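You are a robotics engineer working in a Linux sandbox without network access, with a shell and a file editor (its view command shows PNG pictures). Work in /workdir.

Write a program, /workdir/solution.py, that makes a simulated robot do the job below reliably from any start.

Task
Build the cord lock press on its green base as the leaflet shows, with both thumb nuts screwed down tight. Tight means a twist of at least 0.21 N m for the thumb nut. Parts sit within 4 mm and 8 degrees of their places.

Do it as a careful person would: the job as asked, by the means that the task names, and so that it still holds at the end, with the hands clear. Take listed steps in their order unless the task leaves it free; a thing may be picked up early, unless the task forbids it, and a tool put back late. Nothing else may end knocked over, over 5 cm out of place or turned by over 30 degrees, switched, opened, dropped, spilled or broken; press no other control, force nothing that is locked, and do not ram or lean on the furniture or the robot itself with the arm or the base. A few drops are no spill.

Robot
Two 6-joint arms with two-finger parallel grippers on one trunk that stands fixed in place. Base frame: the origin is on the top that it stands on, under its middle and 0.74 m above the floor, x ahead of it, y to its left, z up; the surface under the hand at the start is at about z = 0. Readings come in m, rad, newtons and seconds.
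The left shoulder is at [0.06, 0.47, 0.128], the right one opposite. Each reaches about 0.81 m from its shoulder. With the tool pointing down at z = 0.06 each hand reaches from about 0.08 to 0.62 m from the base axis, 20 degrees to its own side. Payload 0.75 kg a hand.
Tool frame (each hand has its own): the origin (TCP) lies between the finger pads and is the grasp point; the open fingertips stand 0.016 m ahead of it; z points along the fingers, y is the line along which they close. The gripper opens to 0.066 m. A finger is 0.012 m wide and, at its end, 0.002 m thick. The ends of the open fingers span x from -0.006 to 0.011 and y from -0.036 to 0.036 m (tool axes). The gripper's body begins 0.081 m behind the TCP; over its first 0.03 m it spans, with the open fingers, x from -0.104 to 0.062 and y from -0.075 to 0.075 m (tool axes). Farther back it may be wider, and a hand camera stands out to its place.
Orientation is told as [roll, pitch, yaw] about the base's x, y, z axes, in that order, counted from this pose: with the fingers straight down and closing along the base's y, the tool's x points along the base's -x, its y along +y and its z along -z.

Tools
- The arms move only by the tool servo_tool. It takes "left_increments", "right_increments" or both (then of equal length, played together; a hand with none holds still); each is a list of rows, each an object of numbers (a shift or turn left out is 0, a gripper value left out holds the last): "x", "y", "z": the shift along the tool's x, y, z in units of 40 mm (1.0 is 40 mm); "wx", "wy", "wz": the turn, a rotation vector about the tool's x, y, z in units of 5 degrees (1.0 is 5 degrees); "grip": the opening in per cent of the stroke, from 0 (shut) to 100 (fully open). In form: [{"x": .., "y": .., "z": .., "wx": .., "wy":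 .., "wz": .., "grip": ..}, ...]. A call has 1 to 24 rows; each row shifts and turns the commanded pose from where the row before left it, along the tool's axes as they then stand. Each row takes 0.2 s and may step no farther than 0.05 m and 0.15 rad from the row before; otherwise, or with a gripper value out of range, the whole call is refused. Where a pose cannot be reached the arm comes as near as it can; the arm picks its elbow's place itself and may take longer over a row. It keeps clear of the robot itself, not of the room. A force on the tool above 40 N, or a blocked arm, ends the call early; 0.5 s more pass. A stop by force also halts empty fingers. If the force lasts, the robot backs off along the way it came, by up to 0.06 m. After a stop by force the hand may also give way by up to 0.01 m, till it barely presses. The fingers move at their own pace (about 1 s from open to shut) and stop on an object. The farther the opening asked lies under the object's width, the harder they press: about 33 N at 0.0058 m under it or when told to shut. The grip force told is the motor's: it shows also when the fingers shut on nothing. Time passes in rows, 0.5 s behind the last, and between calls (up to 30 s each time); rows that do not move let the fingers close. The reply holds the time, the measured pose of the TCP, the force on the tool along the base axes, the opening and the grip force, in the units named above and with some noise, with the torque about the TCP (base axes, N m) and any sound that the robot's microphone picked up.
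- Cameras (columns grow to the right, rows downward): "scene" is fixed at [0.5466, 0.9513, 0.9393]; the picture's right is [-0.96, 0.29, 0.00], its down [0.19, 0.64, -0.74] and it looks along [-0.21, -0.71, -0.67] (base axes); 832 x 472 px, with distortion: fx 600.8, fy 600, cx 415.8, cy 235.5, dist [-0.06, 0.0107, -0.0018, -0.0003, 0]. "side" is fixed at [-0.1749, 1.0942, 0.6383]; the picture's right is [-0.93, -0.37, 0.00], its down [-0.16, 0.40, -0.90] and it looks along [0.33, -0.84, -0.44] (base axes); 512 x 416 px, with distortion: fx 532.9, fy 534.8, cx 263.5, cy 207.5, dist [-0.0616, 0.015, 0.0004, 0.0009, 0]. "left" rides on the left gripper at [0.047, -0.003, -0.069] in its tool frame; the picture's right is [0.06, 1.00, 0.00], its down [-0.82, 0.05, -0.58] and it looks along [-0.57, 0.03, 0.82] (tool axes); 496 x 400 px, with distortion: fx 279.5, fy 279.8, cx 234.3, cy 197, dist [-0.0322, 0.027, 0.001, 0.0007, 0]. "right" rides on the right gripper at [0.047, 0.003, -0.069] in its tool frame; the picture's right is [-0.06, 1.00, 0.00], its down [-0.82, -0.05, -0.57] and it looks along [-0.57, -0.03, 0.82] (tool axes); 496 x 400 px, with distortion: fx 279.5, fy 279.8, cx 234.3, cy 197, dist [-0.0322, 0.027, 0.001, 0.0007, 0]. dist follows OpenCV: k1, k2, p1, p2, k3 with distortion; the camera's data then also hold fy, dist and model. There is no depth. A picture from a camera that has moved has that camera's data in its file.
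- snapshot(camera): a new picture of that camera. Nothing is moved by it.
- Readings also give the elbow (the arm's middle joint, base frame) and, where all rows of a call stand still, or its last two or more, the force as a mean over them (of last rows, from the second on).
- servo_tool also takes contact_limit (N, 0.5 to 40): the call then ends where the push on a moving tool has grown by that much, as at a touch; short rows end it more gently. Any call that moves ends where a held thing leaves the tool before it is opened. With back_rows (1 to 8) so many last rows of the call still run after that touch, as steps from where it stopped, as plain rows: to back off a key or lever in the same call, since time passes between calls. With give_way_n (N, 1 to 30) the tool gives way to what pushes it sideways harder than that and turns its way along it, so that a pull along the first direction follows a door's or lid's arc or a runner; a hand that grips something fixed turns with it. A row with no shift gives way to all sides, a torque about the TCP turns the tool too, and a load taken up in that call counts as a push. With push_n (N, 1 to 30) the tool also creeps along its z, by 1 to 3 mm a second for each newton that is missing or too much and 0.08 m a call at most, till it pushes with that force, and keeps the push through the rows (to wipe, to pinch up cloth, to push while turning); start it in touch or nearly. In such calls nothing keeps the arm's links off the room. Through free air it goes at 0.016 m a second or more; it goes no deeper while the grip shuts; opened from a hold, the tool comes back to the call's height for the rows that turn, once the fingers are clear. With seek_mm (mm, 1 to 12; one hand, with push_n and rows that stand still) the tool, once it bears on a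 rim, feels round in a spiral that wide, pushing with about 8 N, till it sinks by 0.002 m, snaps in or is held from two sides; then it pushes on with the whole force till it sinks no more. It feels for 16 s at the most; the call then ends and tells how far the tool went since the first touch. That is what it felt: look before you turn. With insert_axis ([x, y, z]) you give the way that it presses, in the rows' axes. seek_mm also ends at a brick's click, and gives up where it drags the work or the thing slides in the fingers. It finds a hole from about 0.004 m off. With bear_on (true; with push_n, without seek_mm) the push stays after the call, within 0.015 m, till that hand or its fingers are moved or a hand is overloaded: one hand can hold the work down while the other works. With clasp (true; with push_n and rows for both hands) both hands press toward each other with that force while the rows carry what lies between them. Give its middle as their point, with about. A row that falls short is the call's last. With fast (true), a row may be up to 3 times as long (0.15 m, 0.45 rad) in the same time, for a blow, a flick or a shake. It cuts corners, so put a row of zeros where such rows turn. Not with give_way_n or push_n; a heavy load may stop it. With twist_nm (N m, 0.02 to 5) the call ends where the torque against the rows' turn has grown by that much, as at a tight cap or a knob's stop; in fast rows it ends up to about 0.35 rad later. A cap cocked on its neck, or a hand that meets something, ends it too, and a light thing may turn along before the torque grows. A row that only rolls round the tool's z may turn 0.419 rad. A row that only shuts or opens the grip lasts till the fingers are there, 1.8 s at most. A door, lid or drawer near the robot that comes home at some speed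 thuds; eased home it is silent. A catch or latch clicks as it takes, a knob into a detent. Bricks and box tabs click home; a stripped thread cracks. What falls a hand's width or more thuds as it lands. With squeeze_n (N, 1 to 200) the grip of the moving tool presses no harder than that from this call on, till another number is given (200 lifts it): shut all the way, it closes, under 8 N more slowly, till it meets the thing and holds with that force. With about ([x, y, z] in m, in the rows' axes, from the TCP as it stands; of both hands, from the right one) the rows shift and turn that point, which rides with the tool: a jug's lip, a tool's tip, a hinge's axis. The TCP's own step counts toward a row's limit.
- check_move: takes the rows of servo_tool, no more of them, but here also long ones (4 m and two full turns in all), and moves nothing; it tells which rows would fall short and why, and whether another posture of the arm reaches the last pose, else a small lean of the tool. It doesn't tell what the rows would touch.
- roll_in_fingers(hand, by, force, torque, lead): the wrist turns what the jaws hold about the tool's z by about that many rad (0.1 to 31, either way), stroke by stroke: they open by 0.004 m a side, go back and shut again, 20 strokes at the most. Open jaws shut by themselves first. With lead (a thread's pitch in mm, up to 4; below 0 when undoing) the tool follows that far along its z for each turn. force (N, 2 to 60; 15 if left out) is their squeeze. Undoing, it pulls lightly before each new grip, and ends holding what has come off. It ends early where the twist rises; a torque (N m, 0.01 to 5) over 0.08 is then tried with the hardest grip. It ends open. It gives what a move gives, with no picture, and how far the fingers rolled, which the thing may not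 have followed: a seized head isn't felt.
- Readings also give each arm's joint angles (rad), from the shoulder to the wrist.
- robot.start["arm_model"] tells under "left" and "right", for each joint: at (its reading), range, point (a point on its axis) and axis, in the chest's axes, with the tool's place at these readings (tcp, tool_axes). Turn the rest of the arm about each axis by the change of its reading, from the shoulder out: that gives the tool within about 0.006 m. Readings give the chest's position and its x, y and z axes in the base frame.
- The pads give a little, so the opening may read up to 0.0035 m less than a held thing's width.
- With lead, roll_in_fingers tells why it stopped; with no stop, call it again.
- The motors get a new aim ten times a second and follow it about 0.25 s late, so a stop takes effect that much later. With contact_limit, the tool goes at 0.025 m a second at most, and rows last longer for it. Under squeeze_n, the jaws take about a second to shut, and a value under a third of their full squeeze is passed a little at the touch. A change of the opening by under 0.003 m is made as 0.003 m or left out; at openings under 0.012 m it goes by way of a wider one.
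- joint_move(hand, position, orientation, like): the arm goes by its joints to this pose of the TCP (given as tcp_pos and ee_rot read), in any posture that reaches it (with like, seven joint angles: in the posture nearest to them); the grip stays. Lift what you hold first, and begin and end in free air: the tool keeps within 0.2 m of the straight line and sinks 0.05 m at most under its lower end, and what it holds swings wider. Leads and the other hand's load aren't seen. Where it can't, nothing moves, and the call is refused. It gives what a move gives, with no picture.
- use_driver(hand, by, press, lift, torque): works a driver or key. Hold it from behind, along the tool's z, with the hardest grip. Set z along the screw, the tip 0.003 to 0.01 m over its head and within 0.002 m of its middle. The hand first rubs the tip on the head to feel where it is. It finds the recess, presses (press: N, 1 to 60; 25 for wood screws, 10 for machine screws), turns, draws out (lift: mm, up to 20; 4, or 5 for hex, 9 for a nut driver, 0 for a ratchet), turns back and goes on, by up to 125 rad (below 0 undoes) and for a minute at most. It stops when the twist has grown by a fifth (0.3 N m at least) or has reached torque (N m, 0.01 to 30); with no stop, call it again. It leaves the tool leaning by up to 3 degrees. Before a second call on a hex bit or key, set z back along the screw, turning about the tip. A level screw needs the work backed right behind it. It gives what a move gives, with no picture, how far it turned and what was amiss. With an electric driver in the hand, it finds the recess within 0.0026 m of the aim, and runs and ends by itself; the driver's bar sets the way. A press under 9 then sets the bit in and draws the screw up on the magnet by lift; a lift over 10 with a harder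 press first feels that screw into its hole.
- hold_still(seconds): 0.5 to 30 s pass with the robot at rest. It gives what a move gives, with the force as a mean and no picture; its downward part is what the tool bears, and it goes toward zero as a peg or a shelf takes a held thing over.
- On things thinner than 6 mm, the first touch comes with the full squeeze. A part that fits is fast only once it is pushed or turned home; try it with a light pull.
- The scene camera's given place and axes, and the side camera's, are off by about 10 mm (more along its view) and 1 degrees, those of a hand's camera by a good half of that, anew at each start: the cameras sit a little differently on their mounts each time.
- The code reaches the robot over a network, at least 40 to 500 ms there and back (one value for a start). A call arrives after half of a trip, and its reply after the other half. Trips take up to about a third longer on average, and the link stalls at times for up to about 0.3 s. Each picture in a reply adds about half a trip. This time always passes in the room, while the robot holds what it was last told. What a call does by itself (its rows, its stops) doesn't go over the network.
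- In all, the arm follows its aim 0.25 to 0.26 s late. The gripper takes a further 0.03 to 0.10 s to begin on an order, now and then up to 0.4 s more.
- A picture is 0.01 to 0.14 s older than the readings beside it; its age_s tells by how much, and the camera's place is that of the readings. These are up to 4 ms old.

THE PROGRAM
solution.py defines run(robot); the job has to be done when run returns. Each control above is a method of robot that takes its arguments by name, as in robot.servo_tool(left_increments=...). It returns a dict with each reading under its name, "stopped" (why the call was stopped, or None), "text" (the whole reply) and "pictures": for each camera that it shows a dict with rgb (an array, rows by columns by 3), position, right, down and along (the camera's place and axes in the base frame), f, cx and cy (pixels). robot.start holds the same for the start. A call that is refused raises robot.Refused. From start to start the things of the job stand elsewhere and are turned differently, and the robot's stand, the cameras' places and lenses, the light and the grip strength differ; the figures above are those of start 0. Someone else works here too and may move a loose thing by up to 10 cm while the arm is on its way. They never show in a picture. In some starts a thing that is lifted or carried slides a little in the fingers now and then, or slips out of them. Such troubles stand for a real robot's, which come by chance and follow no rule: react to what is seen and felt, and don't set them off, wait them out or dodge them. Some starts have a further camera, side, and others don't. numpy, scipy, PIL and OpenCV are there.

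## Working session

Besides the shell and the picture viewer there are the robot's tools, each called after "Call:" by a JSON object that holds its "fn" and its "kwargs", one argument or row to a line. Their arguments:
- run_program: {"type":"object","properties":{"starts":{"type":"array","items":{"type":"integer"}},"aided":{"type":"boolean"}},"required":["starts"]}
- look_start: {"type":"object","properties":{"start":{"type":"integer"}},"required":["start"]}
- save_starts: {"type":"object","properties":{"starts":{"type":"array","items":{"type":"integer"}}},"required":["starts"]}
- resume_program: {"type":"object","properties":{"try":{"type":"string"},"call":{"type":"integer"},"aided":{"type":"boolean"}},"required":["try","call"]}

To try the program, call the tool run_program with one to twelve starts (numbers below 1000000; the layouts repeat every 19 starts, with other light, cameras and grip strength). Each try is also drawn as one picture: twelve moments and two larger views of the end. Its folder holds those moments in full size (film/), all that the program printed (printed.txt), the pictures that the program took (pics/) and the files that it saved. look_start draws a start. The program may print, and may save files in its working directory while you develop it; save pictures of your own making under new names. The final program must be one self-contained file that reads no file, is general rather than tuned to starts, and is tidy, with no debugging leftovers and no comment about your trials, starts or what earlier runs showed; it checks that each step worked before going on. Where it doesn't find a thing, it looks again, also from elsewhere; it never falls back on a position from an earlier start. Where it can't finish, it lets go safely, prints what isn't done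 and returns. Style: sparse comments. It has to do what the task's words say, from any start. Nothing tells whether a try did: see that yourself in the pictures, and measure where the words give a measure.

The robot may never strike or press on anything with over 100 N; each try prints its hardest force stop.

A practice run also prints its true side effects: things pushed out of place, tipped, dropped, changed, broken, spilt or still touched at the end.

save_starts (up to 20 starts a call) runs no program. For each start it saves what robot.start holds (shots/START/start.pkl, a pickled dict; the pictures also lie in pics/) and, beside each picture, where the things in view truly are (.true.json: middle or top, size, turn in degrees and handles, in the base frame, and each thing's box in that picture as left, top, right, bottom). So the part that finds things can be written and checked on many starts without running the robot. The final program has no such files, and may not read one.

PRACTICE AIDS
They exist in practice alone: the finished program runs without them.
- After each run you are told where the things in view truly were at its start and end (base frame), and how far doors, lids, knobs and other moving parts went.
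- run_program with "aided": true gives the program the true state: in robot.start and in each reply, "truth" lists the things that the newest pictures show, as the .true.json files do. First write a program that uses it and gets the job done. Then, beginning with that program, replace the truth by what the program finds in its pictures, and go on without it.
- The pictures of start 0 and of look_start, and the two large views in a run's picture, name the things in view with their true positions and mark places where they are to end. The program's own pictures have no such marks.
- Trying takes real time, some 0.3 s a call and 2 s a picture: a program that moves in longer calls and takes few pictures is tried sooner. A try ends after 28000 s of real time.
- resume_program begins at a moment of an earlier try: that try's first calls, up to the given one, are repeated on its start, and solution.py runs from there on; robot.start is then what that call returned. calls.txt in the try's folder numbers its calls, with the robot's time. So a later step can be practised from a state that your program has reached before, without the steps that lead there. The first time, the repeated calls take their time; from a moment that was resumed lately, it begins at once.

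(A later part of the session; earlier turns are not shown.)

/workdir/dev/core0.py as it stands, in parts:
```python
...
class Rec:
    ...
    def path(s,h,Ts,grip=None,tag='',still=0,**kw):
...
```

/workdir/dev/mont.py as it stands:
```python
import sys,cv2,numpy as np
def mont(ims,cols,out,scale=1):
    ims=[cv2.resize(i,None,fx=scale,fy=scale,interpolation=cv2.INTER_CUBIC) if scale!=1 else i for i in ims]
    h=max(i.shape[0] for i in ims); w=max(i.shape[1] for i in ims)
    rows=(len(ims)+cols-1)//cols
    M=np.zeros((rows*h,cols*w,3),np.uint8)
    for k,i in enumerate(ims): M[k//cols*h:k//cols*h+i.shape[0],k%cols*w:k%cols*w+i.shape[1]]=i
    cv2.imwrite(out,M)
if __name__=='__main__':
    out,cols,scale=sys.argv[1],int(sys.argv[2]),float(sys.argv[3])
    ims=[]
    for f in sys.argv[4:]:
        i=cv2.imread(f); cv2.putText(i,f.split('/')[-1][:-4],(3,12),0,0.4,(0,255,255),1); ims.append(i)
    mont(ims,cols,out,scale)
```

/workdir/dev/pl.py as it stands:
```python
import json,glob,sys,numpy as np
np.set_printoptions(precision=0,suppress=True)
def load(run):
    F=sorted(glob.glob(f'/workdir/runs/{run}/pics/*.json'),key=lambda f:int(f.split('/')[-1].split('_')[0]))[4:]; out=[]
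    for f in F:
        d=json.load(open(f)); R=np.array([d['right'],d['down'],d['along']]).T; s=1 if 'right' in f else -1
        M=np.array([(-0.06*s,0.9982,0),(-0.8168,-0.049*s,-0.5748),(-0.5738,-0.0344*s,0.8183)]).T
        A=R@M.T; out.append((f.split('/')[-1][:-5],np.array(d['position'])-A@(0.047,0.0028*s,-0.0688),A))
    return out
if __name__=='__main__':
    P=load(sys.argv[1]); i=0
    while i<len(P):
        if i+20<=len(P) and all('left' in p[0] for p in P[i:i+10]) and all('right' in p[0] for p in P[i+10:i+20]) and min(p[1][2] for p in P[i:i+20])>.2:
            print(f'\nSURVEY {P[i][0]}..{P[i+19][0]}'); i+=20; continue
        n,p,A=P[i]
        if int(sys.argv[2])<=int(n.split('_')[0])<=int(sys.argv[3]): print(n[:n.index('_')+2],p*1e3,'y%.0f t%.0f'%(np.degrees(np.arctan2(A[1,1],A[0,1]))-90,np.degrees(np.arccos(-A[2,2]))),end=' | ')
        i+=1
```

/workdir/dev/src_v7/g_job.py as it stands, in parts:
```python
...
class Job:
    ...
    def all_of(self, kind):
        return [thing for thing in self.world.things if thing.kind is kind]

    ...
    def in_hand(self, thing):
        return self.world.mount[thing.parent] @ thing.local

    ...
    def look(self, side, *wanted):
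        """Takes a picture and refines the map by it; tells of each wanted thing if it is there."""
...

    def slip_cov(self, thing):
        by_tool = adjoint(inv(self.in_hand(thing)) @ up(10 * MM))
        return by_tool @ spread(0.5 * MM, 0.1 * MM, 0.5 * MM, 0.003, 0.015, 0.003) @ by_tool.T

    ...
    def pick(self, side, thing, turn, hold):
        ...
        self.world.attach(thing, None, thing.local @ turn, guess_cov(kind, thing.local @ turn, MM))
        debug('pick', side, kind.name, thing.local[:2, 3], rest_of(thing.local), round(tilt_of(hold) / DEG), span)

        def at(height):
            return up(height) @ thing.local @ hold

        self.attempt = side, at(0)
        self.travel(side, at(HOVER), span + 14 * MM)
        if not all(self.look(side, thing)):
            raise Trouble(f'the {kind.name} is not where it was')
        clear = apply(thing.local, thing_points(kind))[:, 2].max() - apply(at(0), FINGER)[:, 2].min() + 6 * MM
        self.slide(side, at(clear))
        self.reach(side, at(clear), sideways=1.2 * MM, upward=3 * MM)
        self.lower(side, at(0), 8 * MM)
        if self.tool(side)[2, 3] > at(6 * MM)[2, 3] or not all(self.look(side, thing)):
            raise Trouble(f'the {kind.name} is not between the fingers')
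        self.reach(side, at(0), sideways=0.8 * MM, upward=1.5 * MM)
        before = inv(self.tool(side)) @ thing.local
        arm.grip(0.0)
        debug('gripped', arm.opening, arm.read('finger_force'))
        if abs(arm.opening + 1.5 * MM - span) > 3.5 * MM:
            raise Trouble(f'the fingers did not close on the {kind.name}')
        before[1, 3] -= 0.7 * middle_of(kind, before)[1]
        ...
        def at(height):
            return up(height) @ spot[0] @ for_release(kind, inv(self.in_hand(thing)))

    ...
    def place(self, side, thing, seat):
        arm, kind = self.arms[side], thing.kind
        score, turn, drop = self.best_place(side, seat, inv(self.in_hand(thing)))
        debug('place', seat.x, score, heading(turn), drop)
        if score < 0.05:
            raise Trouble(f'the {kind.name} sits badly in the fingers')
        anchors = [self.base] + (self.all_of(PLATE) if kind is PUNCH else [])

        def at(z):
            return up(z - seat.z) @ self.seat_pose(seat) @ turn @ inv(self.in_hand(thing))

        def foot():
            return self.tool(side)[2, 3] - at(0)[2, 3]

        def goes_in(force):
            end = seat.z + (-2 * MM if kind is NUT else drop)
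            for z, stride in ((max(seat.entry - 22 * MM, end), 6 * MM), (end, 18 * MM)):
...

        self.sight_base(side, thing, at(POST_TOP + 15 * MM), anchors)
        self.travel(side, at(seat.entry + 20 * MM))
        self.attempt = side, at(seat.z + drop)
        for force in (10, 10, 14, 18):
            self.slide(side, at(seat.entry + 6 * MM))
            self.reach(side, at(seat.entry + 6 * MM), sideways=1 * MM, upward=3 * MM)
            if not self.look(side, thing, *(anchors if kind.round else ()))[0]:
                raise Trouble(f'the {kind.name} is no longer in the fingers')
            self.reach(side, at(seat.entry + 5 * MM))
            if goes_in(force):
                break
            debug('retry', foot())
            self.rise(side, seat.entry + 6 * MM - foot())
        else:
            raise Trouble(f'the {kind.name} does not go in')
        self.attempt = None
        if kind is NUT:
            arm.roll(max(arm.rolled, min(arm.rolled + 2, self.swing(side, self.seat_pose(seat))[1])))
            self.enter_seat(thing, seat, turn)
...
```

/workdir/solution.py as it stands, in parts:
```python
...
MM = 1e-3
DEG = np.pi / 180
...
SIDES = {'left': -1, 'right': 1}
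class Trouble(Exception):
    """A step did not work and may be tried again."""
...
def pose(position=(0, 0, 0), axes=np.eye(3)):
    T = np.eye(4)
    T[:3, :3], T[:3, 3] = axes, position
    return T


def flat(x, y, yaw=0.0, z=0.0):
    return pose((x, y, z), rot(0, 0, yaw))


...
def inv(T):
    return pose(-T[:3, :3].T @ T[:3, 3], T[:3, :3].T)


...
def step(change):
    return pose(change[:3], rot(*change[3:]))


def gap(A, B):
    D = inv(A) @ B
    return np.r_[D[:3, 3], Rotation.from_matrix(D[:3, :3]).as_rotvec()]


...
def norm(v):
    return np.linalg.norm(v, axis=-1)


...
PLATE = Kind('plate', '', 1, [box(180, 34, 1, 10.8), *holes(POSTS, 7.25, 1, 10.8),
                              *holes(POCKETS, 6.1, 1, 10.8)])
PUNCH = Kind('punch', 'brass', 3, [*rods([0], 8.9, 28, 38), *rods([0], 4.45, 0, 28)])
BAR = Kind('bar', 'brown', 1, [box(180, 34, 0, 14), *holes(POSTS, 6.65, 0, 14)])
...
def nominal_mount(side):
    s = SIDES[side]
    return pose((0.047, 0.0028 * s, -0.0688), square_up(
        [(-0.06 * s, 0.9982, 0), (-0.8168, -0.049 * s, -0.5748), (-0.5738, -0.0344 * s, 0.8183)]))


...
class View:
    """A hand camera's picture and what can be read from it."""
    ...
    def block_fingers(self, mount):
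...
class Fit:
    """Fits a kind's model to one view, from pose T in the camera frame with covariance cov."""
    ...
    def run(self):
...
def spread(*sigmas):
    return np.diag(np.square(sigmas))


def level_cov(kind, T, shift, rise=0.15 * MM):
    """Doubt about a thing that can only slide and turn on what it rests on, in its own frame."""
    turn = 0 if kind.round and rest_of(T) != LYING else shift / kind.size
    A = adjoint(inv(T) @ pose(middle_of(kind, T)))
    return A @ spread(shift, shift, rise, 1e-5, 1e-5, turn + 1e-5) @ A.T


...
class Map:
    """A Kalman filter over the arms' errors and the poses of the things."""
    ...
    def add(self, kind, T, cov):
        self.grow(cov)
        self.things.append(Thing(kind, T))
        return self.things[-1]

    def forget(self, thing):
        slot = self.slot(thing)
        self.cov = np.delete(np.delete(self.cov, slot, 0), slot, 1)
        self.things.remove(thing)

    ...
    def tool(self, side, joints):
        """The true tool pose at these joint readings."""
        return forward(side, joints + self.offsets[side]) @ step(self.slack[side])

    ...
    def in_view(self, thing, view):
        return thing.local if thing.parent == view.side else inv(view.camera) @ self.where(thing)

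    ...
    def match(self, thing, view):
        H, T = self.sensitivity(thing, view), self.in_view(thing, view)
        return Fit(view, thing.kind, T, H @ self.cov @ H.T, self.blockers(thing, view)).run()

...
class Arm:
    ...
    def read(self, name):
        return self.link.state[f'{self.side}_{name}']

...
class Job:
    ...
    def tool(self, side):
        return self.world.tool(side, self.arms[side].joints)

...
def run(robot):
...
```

View /tmp/m1.png

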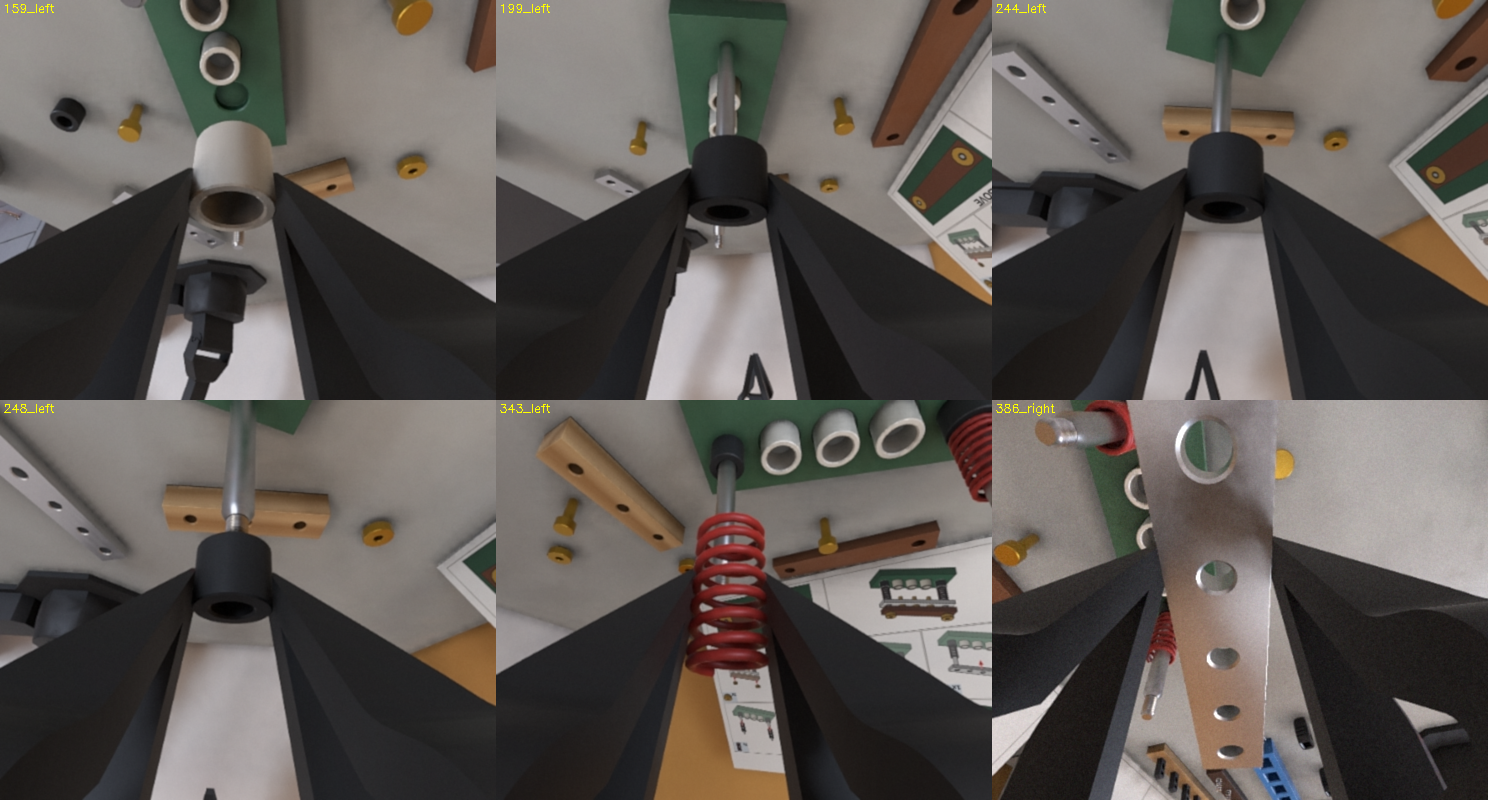

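View /tmp/m2.png

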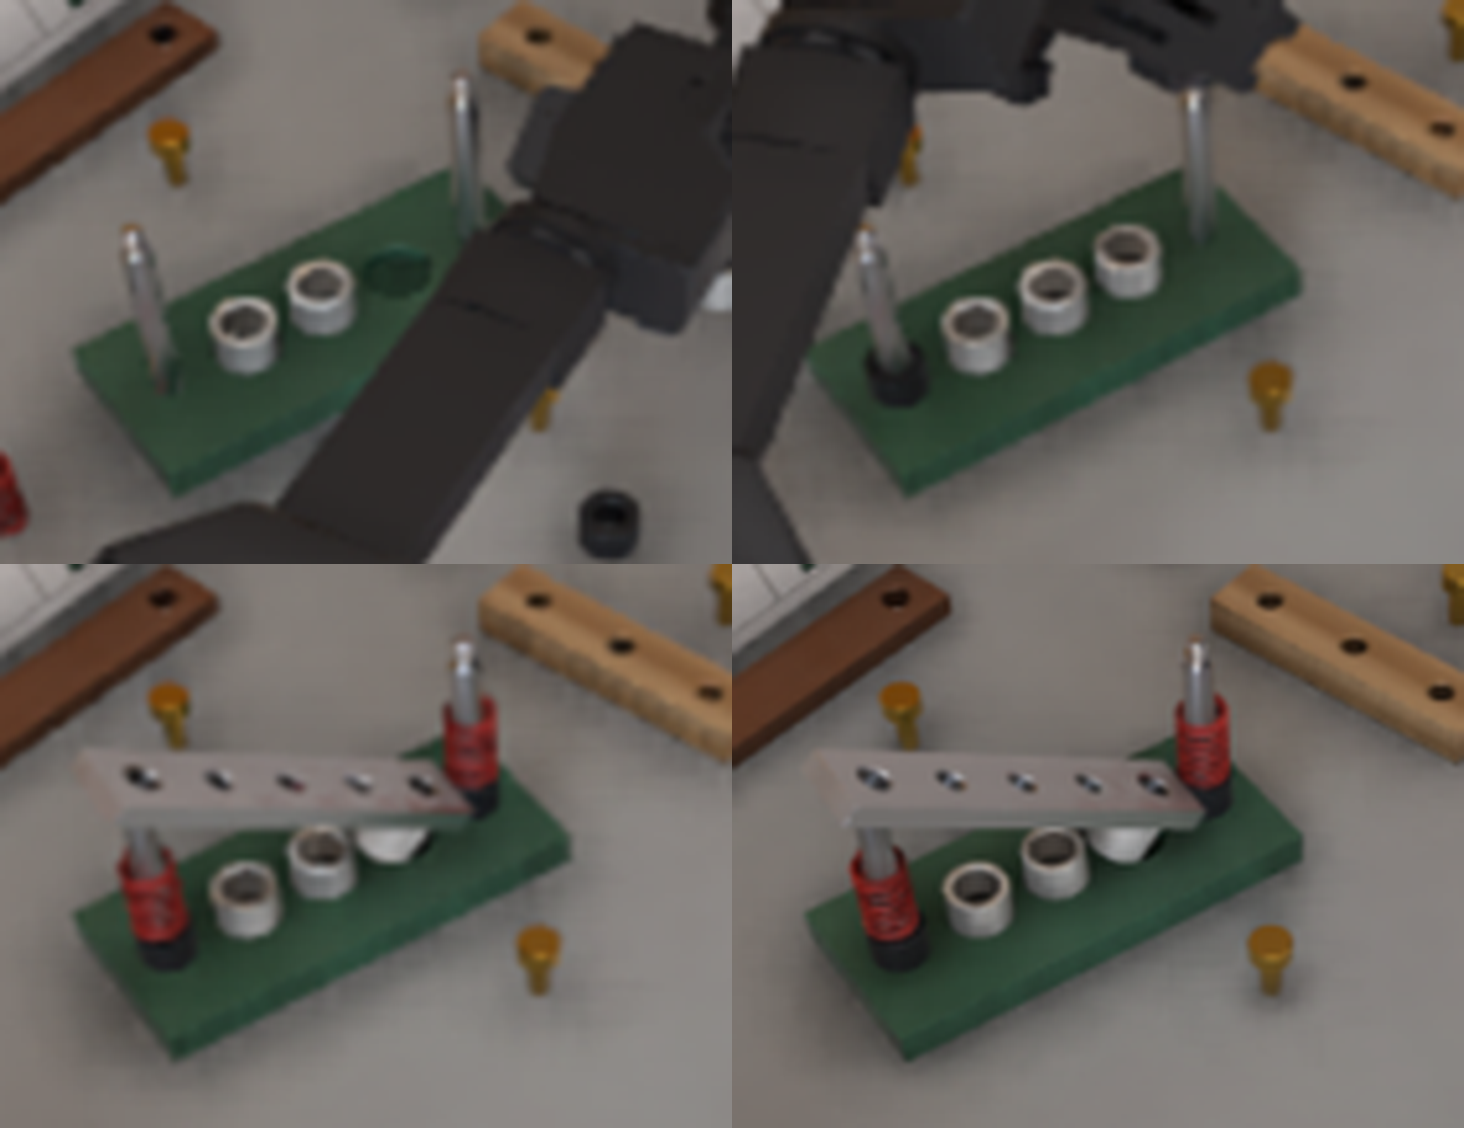

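```bash
cd /workdir && cat > dev/e40.py <<'E'
import sys,json,glob,time,numpy as np
from multiprocessing import Pool
from PIL import Image
sys.path.insert(0,'/workdir/dev'); sys.path.insert(0,'/workdir')
import solution as S
from solution import *
from pl import load
def view_of(run,n):
    d=json.load(open(f'/workdir/runs/{run}/pics/{n}.json')); d['rgb']=np.array(Image.open(f'/workdir/runs/{run}/pics/{n}.png').convert('RGB'))
    side=n.split('_')[1]; v=View(side,d,np.array([.88,.2,1.1,0,1.8,.88]),0.050); v.block_fingers(nominal_mount(side)); return v
def scan(v,kind,T):
    cov=level_cov(kind,np.eye(4),3*MM,MM); out=[]
    for s in np.arange(-72,73,9)*MM:
        m=Fit(v,kind,T@pose((s,0,0)),cov).run()
        if m: out.append((m.score,m.support,s+m.change[0]))
    return out
def job(run):
    P=load(run); res=[]
    for (n,p,A),(n2,p2,A2) in zip(P,P[1:]):
        if not(0.055<p[2]<0.082 and p2[2]<0.03 and np.linalg.norm((p-p2)[:2])<0.03): continue
        v=view_of(run,n); tool=pose(p,A)
        for kind in (PLATE,BAR):
            yaw=np.arctan2(A[1,1],A[0,1])-np.pi/2
            T=inv(tool@nominal_mount(v.side))@flat(p2[0],p2[1],yaw)
            cov=level_cov(kind,np.eye(4),6*MM,4*MM)+spread(0,0,0,.04,.04,0)
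            m=Fit(v,kind,T,cov).run()
            if not m or m.score<0.5: continue
            T=T@step(m.change); t=time.time(); o=scan(v,kind,T); t=time.time()-t
            here=max([x for x in o if abs(x[2])<8*MM],default=(0,0,0)); far=max([x for x in o if abs(x[2])>=8*MM],default=(0,0,0))
            res.append(f'{run} {n} {kind.name} first {m.score:.2f} here {here[0]:.2f} {here[1]:.0f} far {far[0]:.2f} {far[1]:.0f} at {far[2]*1e3:.0f} ({t:.1f}s)')
    return res
if __name__=='__main__':
    runs=sorted(r.split('/')[-1] for r in glob.glob('/workdir/runs/0*') if r.split('/')[-1][:3] in ('026','029','031'))
    with Pool() as pool:
        for r in pool.map(job,runs): print('\n'.join(r))
E
nproc; time OMP_NUM_THREADS=1 python dev/e40.py
```

```text
2
026_start100 352_right plate first 0.86 here 0.86 565 far 0.74 187 at -36 (0.4s)
026_start100 518_right plate first 0.69 here 0.69 61 far 0.54 -226 at -36 (0.4s)
026_start100 518_right bar first 1.00 here 1.00 502 far 0.83 240 at -12 (0.4s)
026_start101 633_right plate first 0.81 here 0.81 442 far 0.74 187 at -36 (0.4s)
026_start101 776_right plate first 0.70 here 0.70 76 far 0.54 -295 at 35 (0.4s)
026_start101 776_right bar first 1.00 here 1.00 483 far 0.82 219 at -13 (0.4s)
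026_start102 418_right plate first 0.83 here 0.84 521 far 0.76 241 at -36 (0.4s)
026_start102 562_right plate first 0.62 here 0.62 -142 far 0.55 -288 at -24 (0.4s)
026_start102 562_right bar first 0.99 here 0.99 603 far 0.83 320 at 12 (0.5s)
026_start103 356_right plate first 0.86 here 0.87 589 far 0.73 157 at -37 (0.4s)
026_start103 497_right plate first 0.66 here 0.66 -19 far 0.64 -44 at -52 (0.4s)
026_start103 497_right bar first 1.00 here 0.98 590 far 0.85 355 at 12 (0.5s)
026_start104 359_left plate first 0.83 here 0.84 371 far 0.71 111 at 37 (0.4s)
026_start104 529_right plate first 0.61 here 0.61 -183 far 0.57 -304 at 11 (0.4s)
026_start104 529_right bar first 1.00 here 0.98 635 far 0.83 334 at 12 (0.5s)
026_start105 435_left plate first 0.79 here 0.81 317 far 0.73 111 at -36 (0.4s)
026_start105 599_right plate first 0.67 here 0.68 31 far 0.61 -168 at -36 (0.4s)
026_start105 599_right bar first 0.95 here 0.96 627 far 0.84 362 at -13 (0.5s)
026_start106 352_right plate first 0.85 here 0.85 531 far 0.74 187 at -36 (0.4s)
026_start106 512_right plate first 0.69 here 0.69 74 far 0.65 -41 at -33 (0.4s)
026_start106 512_right bar first 1.00 here 1.00 643 far 0.86 362 at -13 (0.5s)
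026_start107 395_left plate first 0.82 here 0.84 567 far 0.79 329 at -37 (0.4s)
026_start107 542_left plate first 0.71 here 0.72 107 far 0.56 -240 at 35 (0.4s)
026_start107 542_left bar first 1.00 here 1.00 465 far 0.84 252 at 13 (0.4s)
029_start108 370_right plate first 0.84 here 0.83 517 far 0.76 237 at -35 (0.4s)
029_start108 370_right bar first 0.50 here 0.50 643 far 0.42 312 at -13 (0.5s)
029_start108 520_right plate first 0.61 here 0.61 -157 far 0.56 -262 at -14 (0.4s)
029_start108 520_right bar first 0.99 here 0.99 564 far 0.84 300 at -13 (0.5s)
029_start109 334_right plate first 0.90 here 0.89 656 far 0.75 206 at -36 (0.4s)
029_start109 400_right plate first 0.85 here 0.85 550 far 0.79 312 at -36 (0.4s)
029_start109 539_right plate first 0.61 here 0.62 -138 far 0.55 -284 at -25 (0.4s)
029_start109 539_right bar first 0.97 here 0.97 581 far 0.84 329 at 12 (0.5s)
029_start109 568_right plate first 0.59 here 0.59 -250 far 0.55 -326 at -14 (0.4s)
029_start109 568_right bar first 1.00 here 1.00 641 far 0.86 376 at 12 (0.4s)
029_start110 374_right plate first 0.89 here 0.89 845 far 0.82 469 at -36 (0.3s)
029_start110 530_right plate first 0.76 here 0.75 190 far 0.62 -73 at -43 (0.3s)
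029_start110 530_right bar first 1.00 here 1.00 482 far 0.84 245 at -13 (0.4s)
029_start111 446_left plate first 0.83 here 0.86 575 far 0.73 167 at -37 (0.3s)
029_start111 602_left plate first 0.66 here 0.62 -158 far 0.63 -89 at -16 (0.4s)
029_start111 602_left bar first 1.00 here 1.00 651 far 0.87 407 at 12 (0.5s)
029_start111 627_left bar first 0.99 here 0.99 646 far 0.85 376 at 19 (0.5s)
029_start112 401_right plate first 0.81 here 0.87 642 far 0.81 388 at -36 (0.3s)
029_start112 549_right plate first 0.62 here 0.62 -134 far 0.59 -243 at 9 (0.3s)
029_start112 549_right bar first 0.98 here 0.98 614 far 0.82 302 at -13 (0.4s)
029_start113 321_right plate first 0.86 here 0.89 687 far 0.77 276 at -36 (0.4s)
029_start113 1379_right plate first 0.61 here 0.61 -174 far 0.54 -355 at -25 (0.4s)
029_start113 1379_right bar first 1.00 here 1.00 660 far 0.78 200 at -24 (0.5s)
029_start114 373_left plate first 0.85 here 0.86 665 far 0.77 314 at -36 (0.4s)
029_start114 535_left plate first 0.59 here 0.60 -206 far 0.54 -354 at -25 (0.4s)
029_start114 535_left bar first 0.99 here 0.99 652 far 0.82 314 at 12 (0.5s)
029_start115 457_right plate first 0.87 here 0.87 661 far 0.77 279 at -37 (0.4s)
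029_start115 630_right plate first 0.60 here 0.60 -182 far 0.58 -207 at -15 (0.4s)
029_start115 630_right bar first 1.00 here 1.00 573 far 0.85 330 at 13 (0.5s)
031_start116 373_right plate first 0.81 here 0.81 547 far 0.82 688 at 36 (0.4s)
031_start117 392_left plate first 0.76 here 0.83 357 far 0.72 121 at 35 (0.4s)
031_start117 572_right plate first 0.60 here 0.61 -181 far 0.58 -249 at -14 (0.4s)
031_start117 572_right bar first 1.00 here 1.00 658 far 0.82 317 at 12 (0.5s)
031_start117 603_right plate first 0.60 here 0.63 -113 far 0.57 -252 at -15 (0.4s)
031_start117 603_right bar first 0.99 here 0.99 622 far 0.83 313 at 16 (0.5s)
031_start118 357_left plate first 0.89 here 0.89 698 far 0.79 334 at -36 (0.4s)
031_start118 516_left plate first 0.60 here 0.63 -114 far 0.57 -270 at 12 (0.4s)
031_start118 516_left bar first 1.00 here 1.00 590 far 0.86 333 at -13 (0.5s)
031_start119 409_right plate first 0.83 here 0.84 511 far 0.76 241 at -37 (0.4s)
031_start119 568_right plate first 0.64 here 0.67 13 far 0.50 -217 at -72 (0.4s)
031_start119 568_right bar first 0.95 here 0.97 457 far 0.79 179 at 13 (0.4s)
031_start120 375_right plate first 0.79 here 0.81 447 far 0.77 272 at -36 (0.4s)
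031_start120 537_right plate first 0.68 here 0.68 27 far 0.53 -240 at -36 (0.3s)
031_start120 537_right bar first 1.00 here 1.00 493 far 0.81 207 at -13 (0.4s)
031_start121 363_right plate first 0.85 here 0.85 599 far 0.75 230 at -36 (0.4s)
031_start121 508_right plate first 0.62 here 0.61 -166 far 0.57 -267 at -24 (0.4s)
031_start121 508_right bar first 1.00 here 1.00 652 far 0.85 355 at -13 (0.5s)
real	0m24.891s
user	0m46.582s
sys	0m0.536s
```

```bash
cd /workdir && cat > dev/e41.py <<'E'
from e40 import *
def scan2(v,kind,T):
    cov=level_cov(kind,np.eye(4),3*MM,MM); out=[]
    for s in np.arange(-99,100,9)*MM:
        m=Fit(v,kind,T@pose((s,0,0)),cov).run()
        if m: out.append((m.support,m.length*(2*m.edge_score-1),s+m.change[0]))
    return out
def job(run):
    P=load(run); res=[]
    for (n,p,A),(n2,p2,A2) in zip(P,P[1:]):
        if not(0.055<p[2]<0.082 and p2[2]<0.03 and np.linalg.norm((p-p2)[:2])<0.03): continue
        best_=None
        for kind in (BAR,PLATE):
            v=view_of(run,n); yaw=np.arctan2(A[1,1],A[0,1])-np.pi/2
            W=flat(p2[0],p2[1],yaw); cov=level_cov(kind,np.eye(4),6*MM,4*MM)+spread(0,0,0,.04,.04,0)
            T=inv(pose(p,A)@nominal_mount(v.side))@W
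            m=Fit(v,kind,T,cov).run()
            if not m or m.score<0.73: continue
            line=f'{run[-3:]} {n} {kind.name}'
            W=W@step(m.change)
            for nn,pp,AA in ((n,p,A),(n2,p2,A2)):
                v=view_of(run,nn); T=inv(pose(pp,AA)@nominal_mount(v.side))@W
                m=Fit(v,kind,T,cov/3).run(); T=T@step(m.change); o=scan2(v,kind,T)
                for k in (0,1):
                    here=max([x for x in o if abs(x[2])<8*MM],key=lambda x:x[k]); far=max([x for x in o if abs(x[2])>=8*MM],key=lambda x:x[k])
                    line+=f' | {here[k]-far[k]:4.0f} @{far[2]*1e3:3.0f}'
            res.append(line); break
    return res
if __name__=='__main__':
    runs=sorted(r.split('/')[-1] for r in glob.glob('/workdir/runs/0*') if r.split('/')[-1][:3] in ('026','029','031'))
    with Pool() as pool:
        for r in pool.map(job,runs): print('\n'.join(r))
E
cd dev; time OMP_NUM_THREADS=1 python e41.py | sort -k3,3 -s
```

```text
100 518_right bar |  262 @-12 |  178 @ 12 |  255 @ 12 |  170 @ 12
101 776_right bar |  259 @ 13 |  165 @ 13 |  293 @-13 |  207 @-13
102 562_right bar |  282 @ 12 |  184 @ 12 |  289 @ 12 |  186 @ 12
103 497_right bar |  231 @ 12 |  147 @ 12 |  254 @ 12 |  161 @ 12
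104 529_right bar |  377 @-13 |  244 @ 12 |  411 @-13 |  288 @-13
105 599_right bar |  264 @ 11 |  164 @ 11 |  363 @ 11 |  231 @ 11
106 512_right bar |  263 @-13 |  176 @-13 |  242 @-13 |  176 @-13
107 542_left bar |  223 @ 13 |  141 @ 13 |  185 @ 13 |  116 @ 13
108 520_right bar |  253 @ 12 |  163 @ 12 |  238 @ 14 |  150 @ 14
109 539_right bar |  263 @ 12 |  175 @ 12 |  399 @ 12 |  259 @ 12
109 568_right bar |  267 @ 12 |  173 @ 12 |  268 @ 12 |  171 @ 12
110 530_right bar |  226 @-13 |  146 @ 13 |  239 @-13 |  160 @-13
111 602_left bar |  245 @ 12 |  159 @ 12 |  313 @ 12 |  196 @ 12
111 627_left bar |  320 @ 19 |  203 @ 19 |  310 @ 12 |  195 @ 12
112 549_right bar |  311 @-13 |  208 @ 12 |  235 @ 12 |  149 @ 12
113 1379_right bar |  330 @ 12 |  211 @ 12 |  391 @ 12 |  251 @ 12
114 535_left bar |  327 @ 14 |  210 @ 14 |  275 @ 12 |  178 @ 12
115 630_right bar |  239 @-13 |  156 @ 13 |  199 @ 12 |  127 @ 12
117 572_right bar |  331 @ 12 |  215 @ 12 |  354 @ 12 |  227 @ 12
117 603_right bar |  317 @ 12 |  206 @ 12 |  300 @ 18 |  193 @ 18
118 516_left bar |  255 @ 13 |  166 @ 12 |  264 @ 12 |  170 @ 12
119 568_right bar |  240 @ 13 |  152 @ 13 |  246 @ 12 |  159 @ 12
120 537_right bar |  283 @ 12 |  188 @ 12 |  265 @ 13 |  177 @ 13
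121 508_right bar |  297 @-13 |  197 @-13 |  334 @ 12 |  215 @ 12
100 352_right plate |  349 @-36 |  286 @-36 |  377 @ 35 |  214 @ 35
101 633_right plate |  296 @-36 |  255 @-36 |  303 @-37 |  243 @-37
102 418_right plate |  314 @-36 |  255 @-36 |  243 @-36 |  207 @-36
103 356_right plate |  423 @-37 |  275 @ 35 |  125 @-36 |   49 @ 36
104 359_left plate |  232 @ 37 |  125 @ 37 |  392 @-36 |  298 @-36
105 435_left plate |  160 @ 36 |   79 @ 36 |  241 @-36 |  186 @-36
106 352_right plate |  341 @-36 |  270 @-36 |  179 @-36 |  164 @-36
107 395_left plate |  277 @-36 |  233 @-36 |  351 @-35 |  289 @-35
108 370_right plate |  313 @-35 |  259 @-35 |  469 @-97 |  377 @-36
109 334_right plate |  453 @-36 |  319 @ 35 |  291 @-37 |  236 @-37
109 400_right plate |  312 @-36 |  256 @-36 |  287 @-36 |  240 @-36
110 374_right plate |  396 @-36 |  331 @-36 |  329 @-36 |  285 @-36
111 446_left plate |  364 @ 35 |  197 @ 35 |  350 @-36 |  254 @ 35
112 401_right plate |  261 @-37 |  222 @-37 |  546 @-38 |  324 @ 34
113 321_right plate |  410 @-36 |  325 @ 36 |  356 @-36 |  285 @-36
114 373_left plate |  336 @-36 |  280 @-36 |  343 @-36 |  271 @-36
115 457_right plate |  355 @-37 |  282 @-37 |  393 @-96 |  346 @ 35
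116 373_right plate | -124 @ 36 | -163 @ 36 | -100 @ 35 | -119 @ 35
117 392_left plate |  222 @ 36 |  116 @ 36 |  271 @-15 |  268 @-15
118 357_left plate |  332 @-36 |  268 @-36 |  319 @-36 |  263 @-36
119 409_right plate |  292 @-37 |  190 @ 35 |  281 @-36 |  239 @-36
120 375_right plate |  183 @-36 |  167 @-36 |   65 @-37 |   96 @-37
121 363_right plate |  341 @-36 |  248 @ 36 |  374 @-36 |  293 @-36
real	0m33.902s
user	1m5.614s
sys	0m0.441s
```

```bash
cd /workdir && python - <<'E'
p='src/g_job.py'; s=open(p).read()
def rep(a,b):
    global s
    assert s.count(a)==1,a
    s=s.replace(a,b)
rep('''    def slip_cov(self, thing):''','''    def finds(self, side, thing):
        """Looks at a loose part; a long one is forgotten if it fits better when slid along itself."""
        seen, = self.look(side, thing)
        if not seen or thing.kind.round:
            return seen
        view, kind = self.last_view, thing.kind
        T, blockers = self.world.in_view(thing, view), self.world.blockers(thing, view)
        cov = level_cov(kind, np.eye(4), 3 * MM, MM)
        fits = [(0.0, 0.0)] + [(match.support, abs(x + match.change[0])) for x in np.arange(-99, 100, 9) * MM
                               if (match := Fit(view, kind, T @ pose((x, 0, 0)), cov, blockers).run())]
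        if max(fits)[1] > 8 * MM:
            self.world.forget(thing)
        return thing in self.world.things

    def slip_cov(self, thing):''')
rep('''        if not all(self.look(side, thing)):
            raise Trouble(f'the {kind.name} is not where it was')''','''        if not self.finds(side, thing):
            raise Trouble(f'the {kind.name} is not where it was')''')
rep('''at(6 * MM)[2, 3] or not all(self.look(side, thing)):''','''at(6 * MM)[2, 3] or not self.finds(side, thing):''')
rep('''        anchors = [self.base] + (self.all_of(PLATE) if kind is PUNCH else [])
''','''        anchors = [self.base] + (self.all_of(PLATE) if kind is PUNCH else [])
        first_hold = self.in_hand(thing)
''')
rep('''                raise Trouble(f'the {kind.name} is no longer in the fingers')
''','''                raise Trouble(f'the {kind.name} is no longer in the fingers')
            if not kind.round and norm(gap(first_hold, self.in_hand(thing))[3:]) > 15 * DEG:
                raise Trouble(f'the {kind.name} tips in the fingers')
''')
open(p,'w').write(s)
E
sh dev/final.sh && cat > dev/e42.py <<'E'
from e40 import *
import types
class R: start=None
for run,n,n2 in (('031_start116','373_right','378_right'),('031_start118','357_left',None),('031_start120','375_right',None)):
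    P=load(run); i=[p[0] for p in P].index(n); (n,p,A),(n2,p2,A2)=P[i],P[i+1]
    v=view_of(run,n); W=flat(p2[0],p2[1],np.arctan2(A[1,1],A[0,1])-np.pi/2); v.camera=pose(p,A)@nominal_mount(v.side)
    W=W@step(Fit(v,PLATE,inv(v.camera)@W,level_cov(PLATE,np.eye(4),6*MM,4*MM)+spread(0,0,0,.04,.04,0)).run().change)
    j=Job.__new__(Job); j.world=Map({s:nominal_mount(s) for s in SIDES}); t=j.world.add(PLATE,W,np.eye(6)*1e-6); j.last_view=v; j.look=lambda s,t:[True]
    print(run,j.finds(v.side,t),len(j.world.things))
E
cd dev && python e42.py; cd ..; grep -n "def gap" -A6 solution.py; cp solution.py dev/final_v4.py; mkdir -p dev/src_v8; cp src/*.py dev/src_v8
```

```text
2102 solution.py
031_start116 False 0
031_start118 True 1
031_start120 True 1
56:def gap(A, B):
57-    D = inv(A) @ B
58-    return np.r_[D[:3, 3], Rotation.from_matrix(D[:3, :3]).as_rotvec()]
59-
60-
61-def adjoint(T):
62-    R = T[:3, :3]
```

Call:
{"fn": "run_program", "kwargs": {
  "starts": [116,122,123,124,125,126]
}}

```text
start 116: the program ran to its end; ended at 1495 s after 1020 calls; force stops 0; side effects: none; picture: runs/032_start116/film.png
truly, at the start (base frame, m): press base middle [0.322, -0.037, 0.067], turned -106.0 degrees; press nest middle [0.418, 0.097, 0.013], turned -100.0 degrees; brass punch middle [0.295, -0.28, 0.019], turned 64.0 degrees; press nest middle [0.211, -0.16, 0.013], turned 42.0 degrees; brass punch middle [0.223, -0.054, 0.019], turned -127.0 degrees; press nest middle [0.147, 0.022, 0.013], turned -82.0 degrees; brass punch middle [0.435, -0.063, 0.019], turned 133.0 degrees; stop collar middle [0.502, 0.169, 0.01], turned 81.0 degrees; return spring middle [0.356, 0.115, 0.023], turned 163.0 degrees; stop collar middle [0.167, -0.027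, 0.01], turned 8.0 degrees; return spring middle [0.249, 0.159, 0.023], turned -66.0 degrees; punch plate middle [0.135, -0.226, 0.006], turned 105.0 degrees; palm bar middle [0.5, -0.049, 0.007], turned -92.0 degrees; thumb nut middle [0.344, -0.375, 0.007], turned -33.0 degrees; thumb nut middle [0.441, -0.242, 0.007], turned -89.0 degrees; punch holder middle [0.31, -0.22, 0.012], turned 0.0 degrees
truly, at the end (base frame, m): press base middle [0.322, -0.036, 0.067], turned -106.0 degrees; press nest middle [0.312, -0.071, 0.028], turned -26.0 degrees; brass punch middle [0.322, -0.036, 0.089], turned -161.0 degrees; press nest middle [0.332, -0.002, 0.028], turned 176.0 degrees; brass punch middle [0.331, -0.001, 0.089], turned 98.0 degrees; press nest middle [0.322, -0.036, 0.028], turned -84.0 degrees; brass punch middle [0.312, -0.071, 0.089], turned 11.0 degrees; stop collar middle [0.302, -0.105, 0.032], turned 0.0 degrees; return spring middle [0.342, 0.034, 0.064], turned 7.0 degrees; stop collar middle [0.341, 0.033, 0.032], turned -10.0 degrees; return spring middle [0.301, -0.106, 0.064], turned -39.0 degrees; punch plate middle [0.322, -0.036, 0.092], turned -106.0 degrees; palm bar middle [0.322, -0.037, 0.115], turned -106.0 degrees; thumb nut middle [0.342, 0.033, 0.129], turned -16.0 degrees; thumb nut middle [0.302, -0.106, 0.128], turned 166.0 degrees; large housing middle [0.26, 0.44, 0.018], turned -85.0 degrees
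Setback: the collar is not where it was.
The press is built and both nuts are tight.

start 122: the program ran to its end; ended at 1547 s after 1089 calls; force stops 0; side effects: none; picture: runs/032_start122/film.png
truly, at the start (base frame, m): press base middle [0.332, -0.018, 0.067], turned -88.0 degrees; press nest middle [0.254, 0.103, 0.013], turned -112.0 degrees; brass punch middle [0.155, 0.005, 0.019], turned 31.0 degrees; press nest middle [0.423, 0.157, 0.013], turned -52.0 degrees; brass punch middle [0.094, -0.149, 0.019], turned 96.0 degrees; press nest middle [0.175, 0.173, 0.013], turned -119.0 degrees; brass punch middle [0.378, -0.233, 0.019], turned -75.0 degrees; stop collar middle [0.381, 0.224, 0.01], turned -142.0 degrees; return spring middle [0.451, 0.252, 0.023], turned -104.0 degrees; stop collar middle [0.267, 0.196, 0.01], turned -6.0 degrees; return spring middle [0.433, 0.31, 0.023], turned 92.0 degrees; punch plate middle [0.23, -0.022, 0.006], turned -88.0 degrees; palm bar middle [0.459, -0.075, 0.007], turned 80.0 degrees; thumb nut middle [0.262, -0.264, 0.007], turned 137.0 degrees; thumb nut middle [0.42, -0.351, 0.007], turned 115.0 degrees; punch holder middle [0.31, -0.17, 0.012], turned 0.0 degrees
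truly, at the end (base frame, m): press base middle [0.332, -0.018, 0.067], turned -88.0 degrees; press nest middle [0.33, 0.018, 0.028], turned -49.0 degrees; brass punch middle [0.332, 0.018, 0.089], turned 80.0 degrees; press nest middle [0.333, -0.054, 0.028], turned 55.0 degrees; brass punch middle [0.332, -0.018, 0.089], turned -113.0 degrees; press nest middle [0.332, -0.018, 0.028], turned -60.0 degrees; brass punch middle [0.333, -0.054, 0.089], turned 122.0 degrees; stop collar middle [0.33, 0.054, 0.032], turned 128.0 degrees; return spring middle [0.329, 0.055, 0.064], turned -110.0 degrees; stop collar middle [0.334, -0.09, 0.032], turned 78.0 degrees; return spring middle [0.333, -0.089, 0.064], turned 39.0 degrees; punch plate middle [0.332, -0.018, 0.092], turned 92.0 degrees; palm bar middle [0.332, -0.018, 0.115], turned 92.0 degrees; thumb nut middle [0.329, 0.054, 0.129], turned -174.0 degrees; thumb nut middle [0.334, -0.09, 0.128], turned -62.0 degrees; large housing middle [0.245, 0.405, 0.018], turned -106.0 degrees
Setback: the right arm stopped in row 1 (right hand): the held thing left the tool; the commanded pose is now the measured one.
Setback: the right arm stopped in row 1 (right hand): the held thing left the tool; the commanded pose is now the measured one.
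The press is built and both nuts are tight.

start 123: the program ran to its end; ended at 1519 s after 998 calls; force stops 0; side effects: none; picture: runs/032_start123/film.png
truly, at the start (base frame, m): press base middle [0.31, -0.026, 0.067], turned 86.0 degrees; press nest middle [0.442, 0.165, 0.013], turned -94.0 degrees; brass punch middle [0.344, -0.395, 0.019], turned 168.0 degrees; press nest middle [0.416, 0.039, 0.013], turned 65.0 degrees; brass punch middle [0.174, -0.057, 0.019], turned 120.0 degrees; press nest middle [0.358, 0.203, 0.013], turned -61.0 degrees; brass punch middle [0.427, -0.233, 0.019], turned 131.0 degrees; stop collar middle [0.224, -0.08, 0.01], turned -49.0 degrees; return spring middle [0.213, 0.117, 0.023], turned 24.0 degrees; stop collar middle [0.23, -0.152, 0.01], turned -85.0 degrees; return spring middle [0.373, 0.141, 0.023], turned 5.0 degrees; punch plate middle [0.102, 0.018, 0.006], turned 78.0 degrees; palm bar middle [0.441, -0.113, 0.007], turned -77.0 degrees; thumb nut middle [0.255, -0.331, 0.007], turned -173.0 degrees; thumb nut middle [0.147, -0.17, 0.007], turned 65.0 degrees; press leaflet middle [0.595, -0.077, 0.133], turned -90.0 degrees
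truly, at the end (base frame, m): press base middle [0.311, -0.023, 0.067], turned 89.0 degrees; press nest middle [0.31, -0.059, 0.028], turned 174.0 degrees; brass punch middle [0.31, -0.059, 0.089], turned 28.0 degrees; press nest middle [0.311, -0.023, 0.028], turned -117.0 degrees; brass punch middle [0.311, 0.013, 0.089], turned 159.0 degrees; press nest middle [0.313, 0.013, 0.028], turned -73.0 degrees; brass punch middle [0.311, -0.022, 0.089], turned 143.0 degrees; stop collar middle [0.313, 0.049, 0.032], turned -111.0 degrees; return spring middle [0.309, -0.096, 0.064], turned 35.0 degrees; stop collar middle [0.31, -0.095, 0.032], turned 18.0 degrees; return spring middle [0.313, 0.05, 0.064], turned 93.0 degrees; punch plate middle [0.311, -0.023, 0.092], turned 89.0 degrees; palm bar middle [0.311, -0.023, 0.115], turned 89.0 degrees; thumb nut middle [0.313, 0.049, 0.128], turned -178.0 degrees; thumb nut middle [0.31, -0.095, 0.129], turned -84.0 degrees; large housing middle [0.21, 0.44, 0.018], turned -85.0 degrees
Setback: the nest is not where it was.
The press is built and both nuts are tight.

start 124: the program ran to its end; ended at 1605 s after 1045 calls; force stops 0; side effects: none; picture: runs/032_start124/film.png
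truly, at the start (base frame, m): press base middle [0.148, -0.133, 0.067], turned -79.0 degrees; press nest middle [0.138, 0.114, 0.013], turned 112.0 degrees; brass punch middle [0.303, -0.177, 0.019], turned -11.0 degrees; press nest middle [0.244, 0.093, 0.013], turned -166.0 degrees; brass punch middle [0.192, -0.276, 0.019], turned -92.0 degrees; press nest middle [0.253, -0.023, 0.013], turned 176.0 degrees; brass punch middle [0.463, -0.171, 0.019], turned -48.0 degrees; stop collar middle [0.404, -0.154, 0.01], turned 81.0 degrees; return spring middle [0.463, 0.158, 0.023], turned 117.0 degrees; stop collar middle [0.186, 0.009, 0.01], turned 4.0 degrees; return spring middle [0.421, 0.102, 0.023], turned -138.0 degrees; punch plate middle [0.334, 0.106, 0.006], turned 102.0 degrees; palm bar middle [0.459, -0.034, 0.007], turned -91.0 degrees; thumb nut middle [0.395, -0.404, 0.007], turned 34.0 degrees; thumb nut middle [0.506, -0.391, 0.007], turned 63.0 degrees; large housing middle [0.27, 0.235, 0.018], turned -82.0 degrees
truly, at the end (base frame, m): press base middle [0.147, -0.132, 0.067], turned -80.0 degrees; press nest middle [0.153, -0.167, 0.028], turned 17.0 degrees; brass punch middle [0.142, -0.098, 0.089], turned 104.0 degrees; press nest middle [0.141, -0.097, 0.028], turned -61.0 degrees; brass punch middle [0.148, -0.132, 0.089], turned -128.0 degrees; press nest middle [0.146, -0.133, 0.028], turned -144.0 degrees; brass punch middle [0.154, -0.169, 0.089], turned -128.0 degrees; stop collar middle [0.159, -0.203, 0.032], turned 179.0 degrees; return spring middle [0.16, -0.205, 0.064], turned -137.0 degrees; stop collar middle [0.134, -0.062, 0.032], turned 61.0 degrees; return spring middle [0.135, -0.06, 0.064], turned -119.0 degrees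; punch plate middle [0.147, -0.133, 0.092], turned 99.0 degrees; palm bar middle [0.147, -0.133, 0.115], turned -80.0 degrees; thumb nut middle [0.135, -0.061, 0.129], turned -4.0 degrees; thumb nut middle [0.159, -0.203, 0.128], turned -83.0 degrees; large housing middle [0.26, 0.39, 0.018], turned -85.0 degrees
Setback: the punch does not sit in its place.
The press is built and both nuts are tight.

start 125: the program ran to its end; ended at 1452 s after 985 calls; force stops 0; side effects: none; picture: runs/032_start125/film.png
truly, at the start (base frame, m): press base middle [0.355, -0.107, 0.067], turned -100.0 degrees; press nest middle [0.209, -0.182, 0.013], turned 17.0 degrees; brass punch middle [0.27, -0.349, 0.019], turned 104.0 degrees; press nest middle [0.114, 0.036, 0.013], turned 10.0 degrees; brass punch middle [0.403, -0.378, 0.019], turned 12.0 degrees; press nest middle [0.24, 0.091, 0.013], turned -83.0 degrees; brass punch middle [0.455, 0.014, 0.019], turned -87.0 degrees; stop collar middle [0.464, 0.095, 0.01], turned 88.0 degrees; return spring middle [0.186, 0.112, 0.023], turned 24.0 degrees; stop collar middle [0.327, 0.065, 0.01], turned -123.0 degrees; return spring middle [0.439, -0.325, 0.023], turned -3.0 degrees; punch plate middle [0.161, -0.088, 0.006], turned -174.0 degrees; palm bar middle [0.472, -0.132, 0.007], turned 74.0 degrees; thumb nut middle [0.353, -0.4, 0.007], turned 164.0 degrees; thumb nut middle [0.473, -0.265, 0.007], turned -51.0 degrees; large housing middle [0.27, 0.235, 0.018], turned -82.0 degrees
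truly, at the end (base frame, m): press base middle [0.347, -0.105, 0.067], turned -94.0 degrees; press nest middle [0.349, -0.069, 0.028], turned -62.0 degrees; brass punch middle [0.348, -0.07, 0.089], turned 130.0 degrees; press nest middle [0.346, -0.105, 0.028], turned -25.0 degrees; brass punch middle [0.345, -0.141, 0.089], turned -126.0 degrees; press nest middle [0.344, -0.141, 0.028], turned 133.0 degrees; brass punch middle [0.347, -0.106, 0.089], turned -33.0 degrees; stop collar middle [0.342, -0.177, 0.032], turned 114.0 degrees; return spring middle [0.35, -0.034, 0.064], turned 80.0 degrees; stop collar middle [0.351, -0.033, 0.032], turned -66.0 degrees; return spring middle [0.343, -0.176, 0.064], turned -161.0 degrees; punch plate middle [0.347, -0.106, 0.092], turned -93.0 degrees; palm bar middle [0.347, -0.106, 0.115], turned 87.0 degrees; thumb nut middle [0.342, -0.177, 0.128], turned -35.0 degrees; thumb nut middle [0.351, -0.033, 0.129], turned 34.0 degrees; large housing middle [0.245, 0.305, 0.018], turned -106.0 degrees
Setback: the nest is not between the fingers.
The press is built and both nuts are tight.

start 126: the program ran to its end; ended at 1299 s after 931 calls; force stops 0; side effects: none; picture: runs/032_start126/film.png
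truly, at the start (base frame, m): press base middle [0.34, 0.024, 0.067], turned -95.0 degrees; press nest middle [0.392, 0.253, 0.013], turned 174.0 degrees; brass punch middle [0.191, -0.129, 0.019], turned -87.0 degrees; press nest middle [0.248, 0.014, 0.013], turned -90.0 degrees; brass punch middle [0.427, -0.034, 0.019], turned -31.0 degrees; press nest middle [0.393, 0.321, 0.013], turned -93.0 degrees; brass punch middle [0.203, -0.062, 0.019], turned 92.0 degrees; stop collar middle [0.202, 0.305, 0.01], turned -31.0 degrees; return spring middle [0.496, 0.244, 0.023], turned 143.0 degrees; stop collar middle [0.339, 0.226, 0.01], turned -48.0 degrees; return spring middle [0.481, -0.109, 0.023], turned -5.0 degrees; punch plate middle [0.156, 0.159, 0.006], turned -142.0 degrees; palm bar middle [0.483, 0.01, 0.007], turned -86.0 degrees; thumb nut middle [0.451, -0.198, 0.007], turned -78.0 degrees; thumb nut middle [0.131, -0.074, 0.007], turned 40.0 degrees; punch holder middle [0.31, -0.12, 0.012], turned 0.0 degrees
truly, at the end (base frame, m): press base middle [0.34, 0.024, 0.067], turned -95.0 degrees; press nest middle [0.344, 0.059, 0.028], turned 48.0 degrees; brass punch middle [0.337, -0.011, 0.089], turned 179.0 degrees; press nest middle [0.34, 0.024, 0.028], turned 39.0 degrees; brass punch middle [0.34, 0.024, 0.089], turned -55.0 degrees; press nest middle [0.337, -0.012, 0.028], turned -26.0 degrees; brass punch middle [0.344, 0.06, 0.089], turned 178.0 degrees; stop collar middle [0.346, 0.096, 0.032], turned -170.0 degrees; return spring middle [0.346, 0.097, 0.064], turned -164.0 degrees; stop collar middle [0.333, -0.048, 0.032], turned 5.0 degrees; return spring middle [0.333, -0.05, 0.064], turned 169.0 degrees; punch plate middle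 [0.34, 0.024, 0.092], turned -95.0 degrees; palm bar middle [0.34, 0.023, 0.115], turned -96.0 degrees; thumb nut middle [0.333, -0.048, 0.128], turned 167.0 degrees; thumb nut middle [0.347, 0.095, 0.129], turned 7.0 degrees; large housing middle [0.27, 0.385, 0.018], turned -82.0 degrees
The press is built and both nuts are tight.
```

```bash
cd /workdir && cmp solution.py dev/final_v4.py && echo same && python dev/mont.py /tmp/m1.png 3 0.75 $(for s in 116 122 123 124 125 126; do ls runs/032_start$s/film/11_*.png; done)
```

```text
same
```

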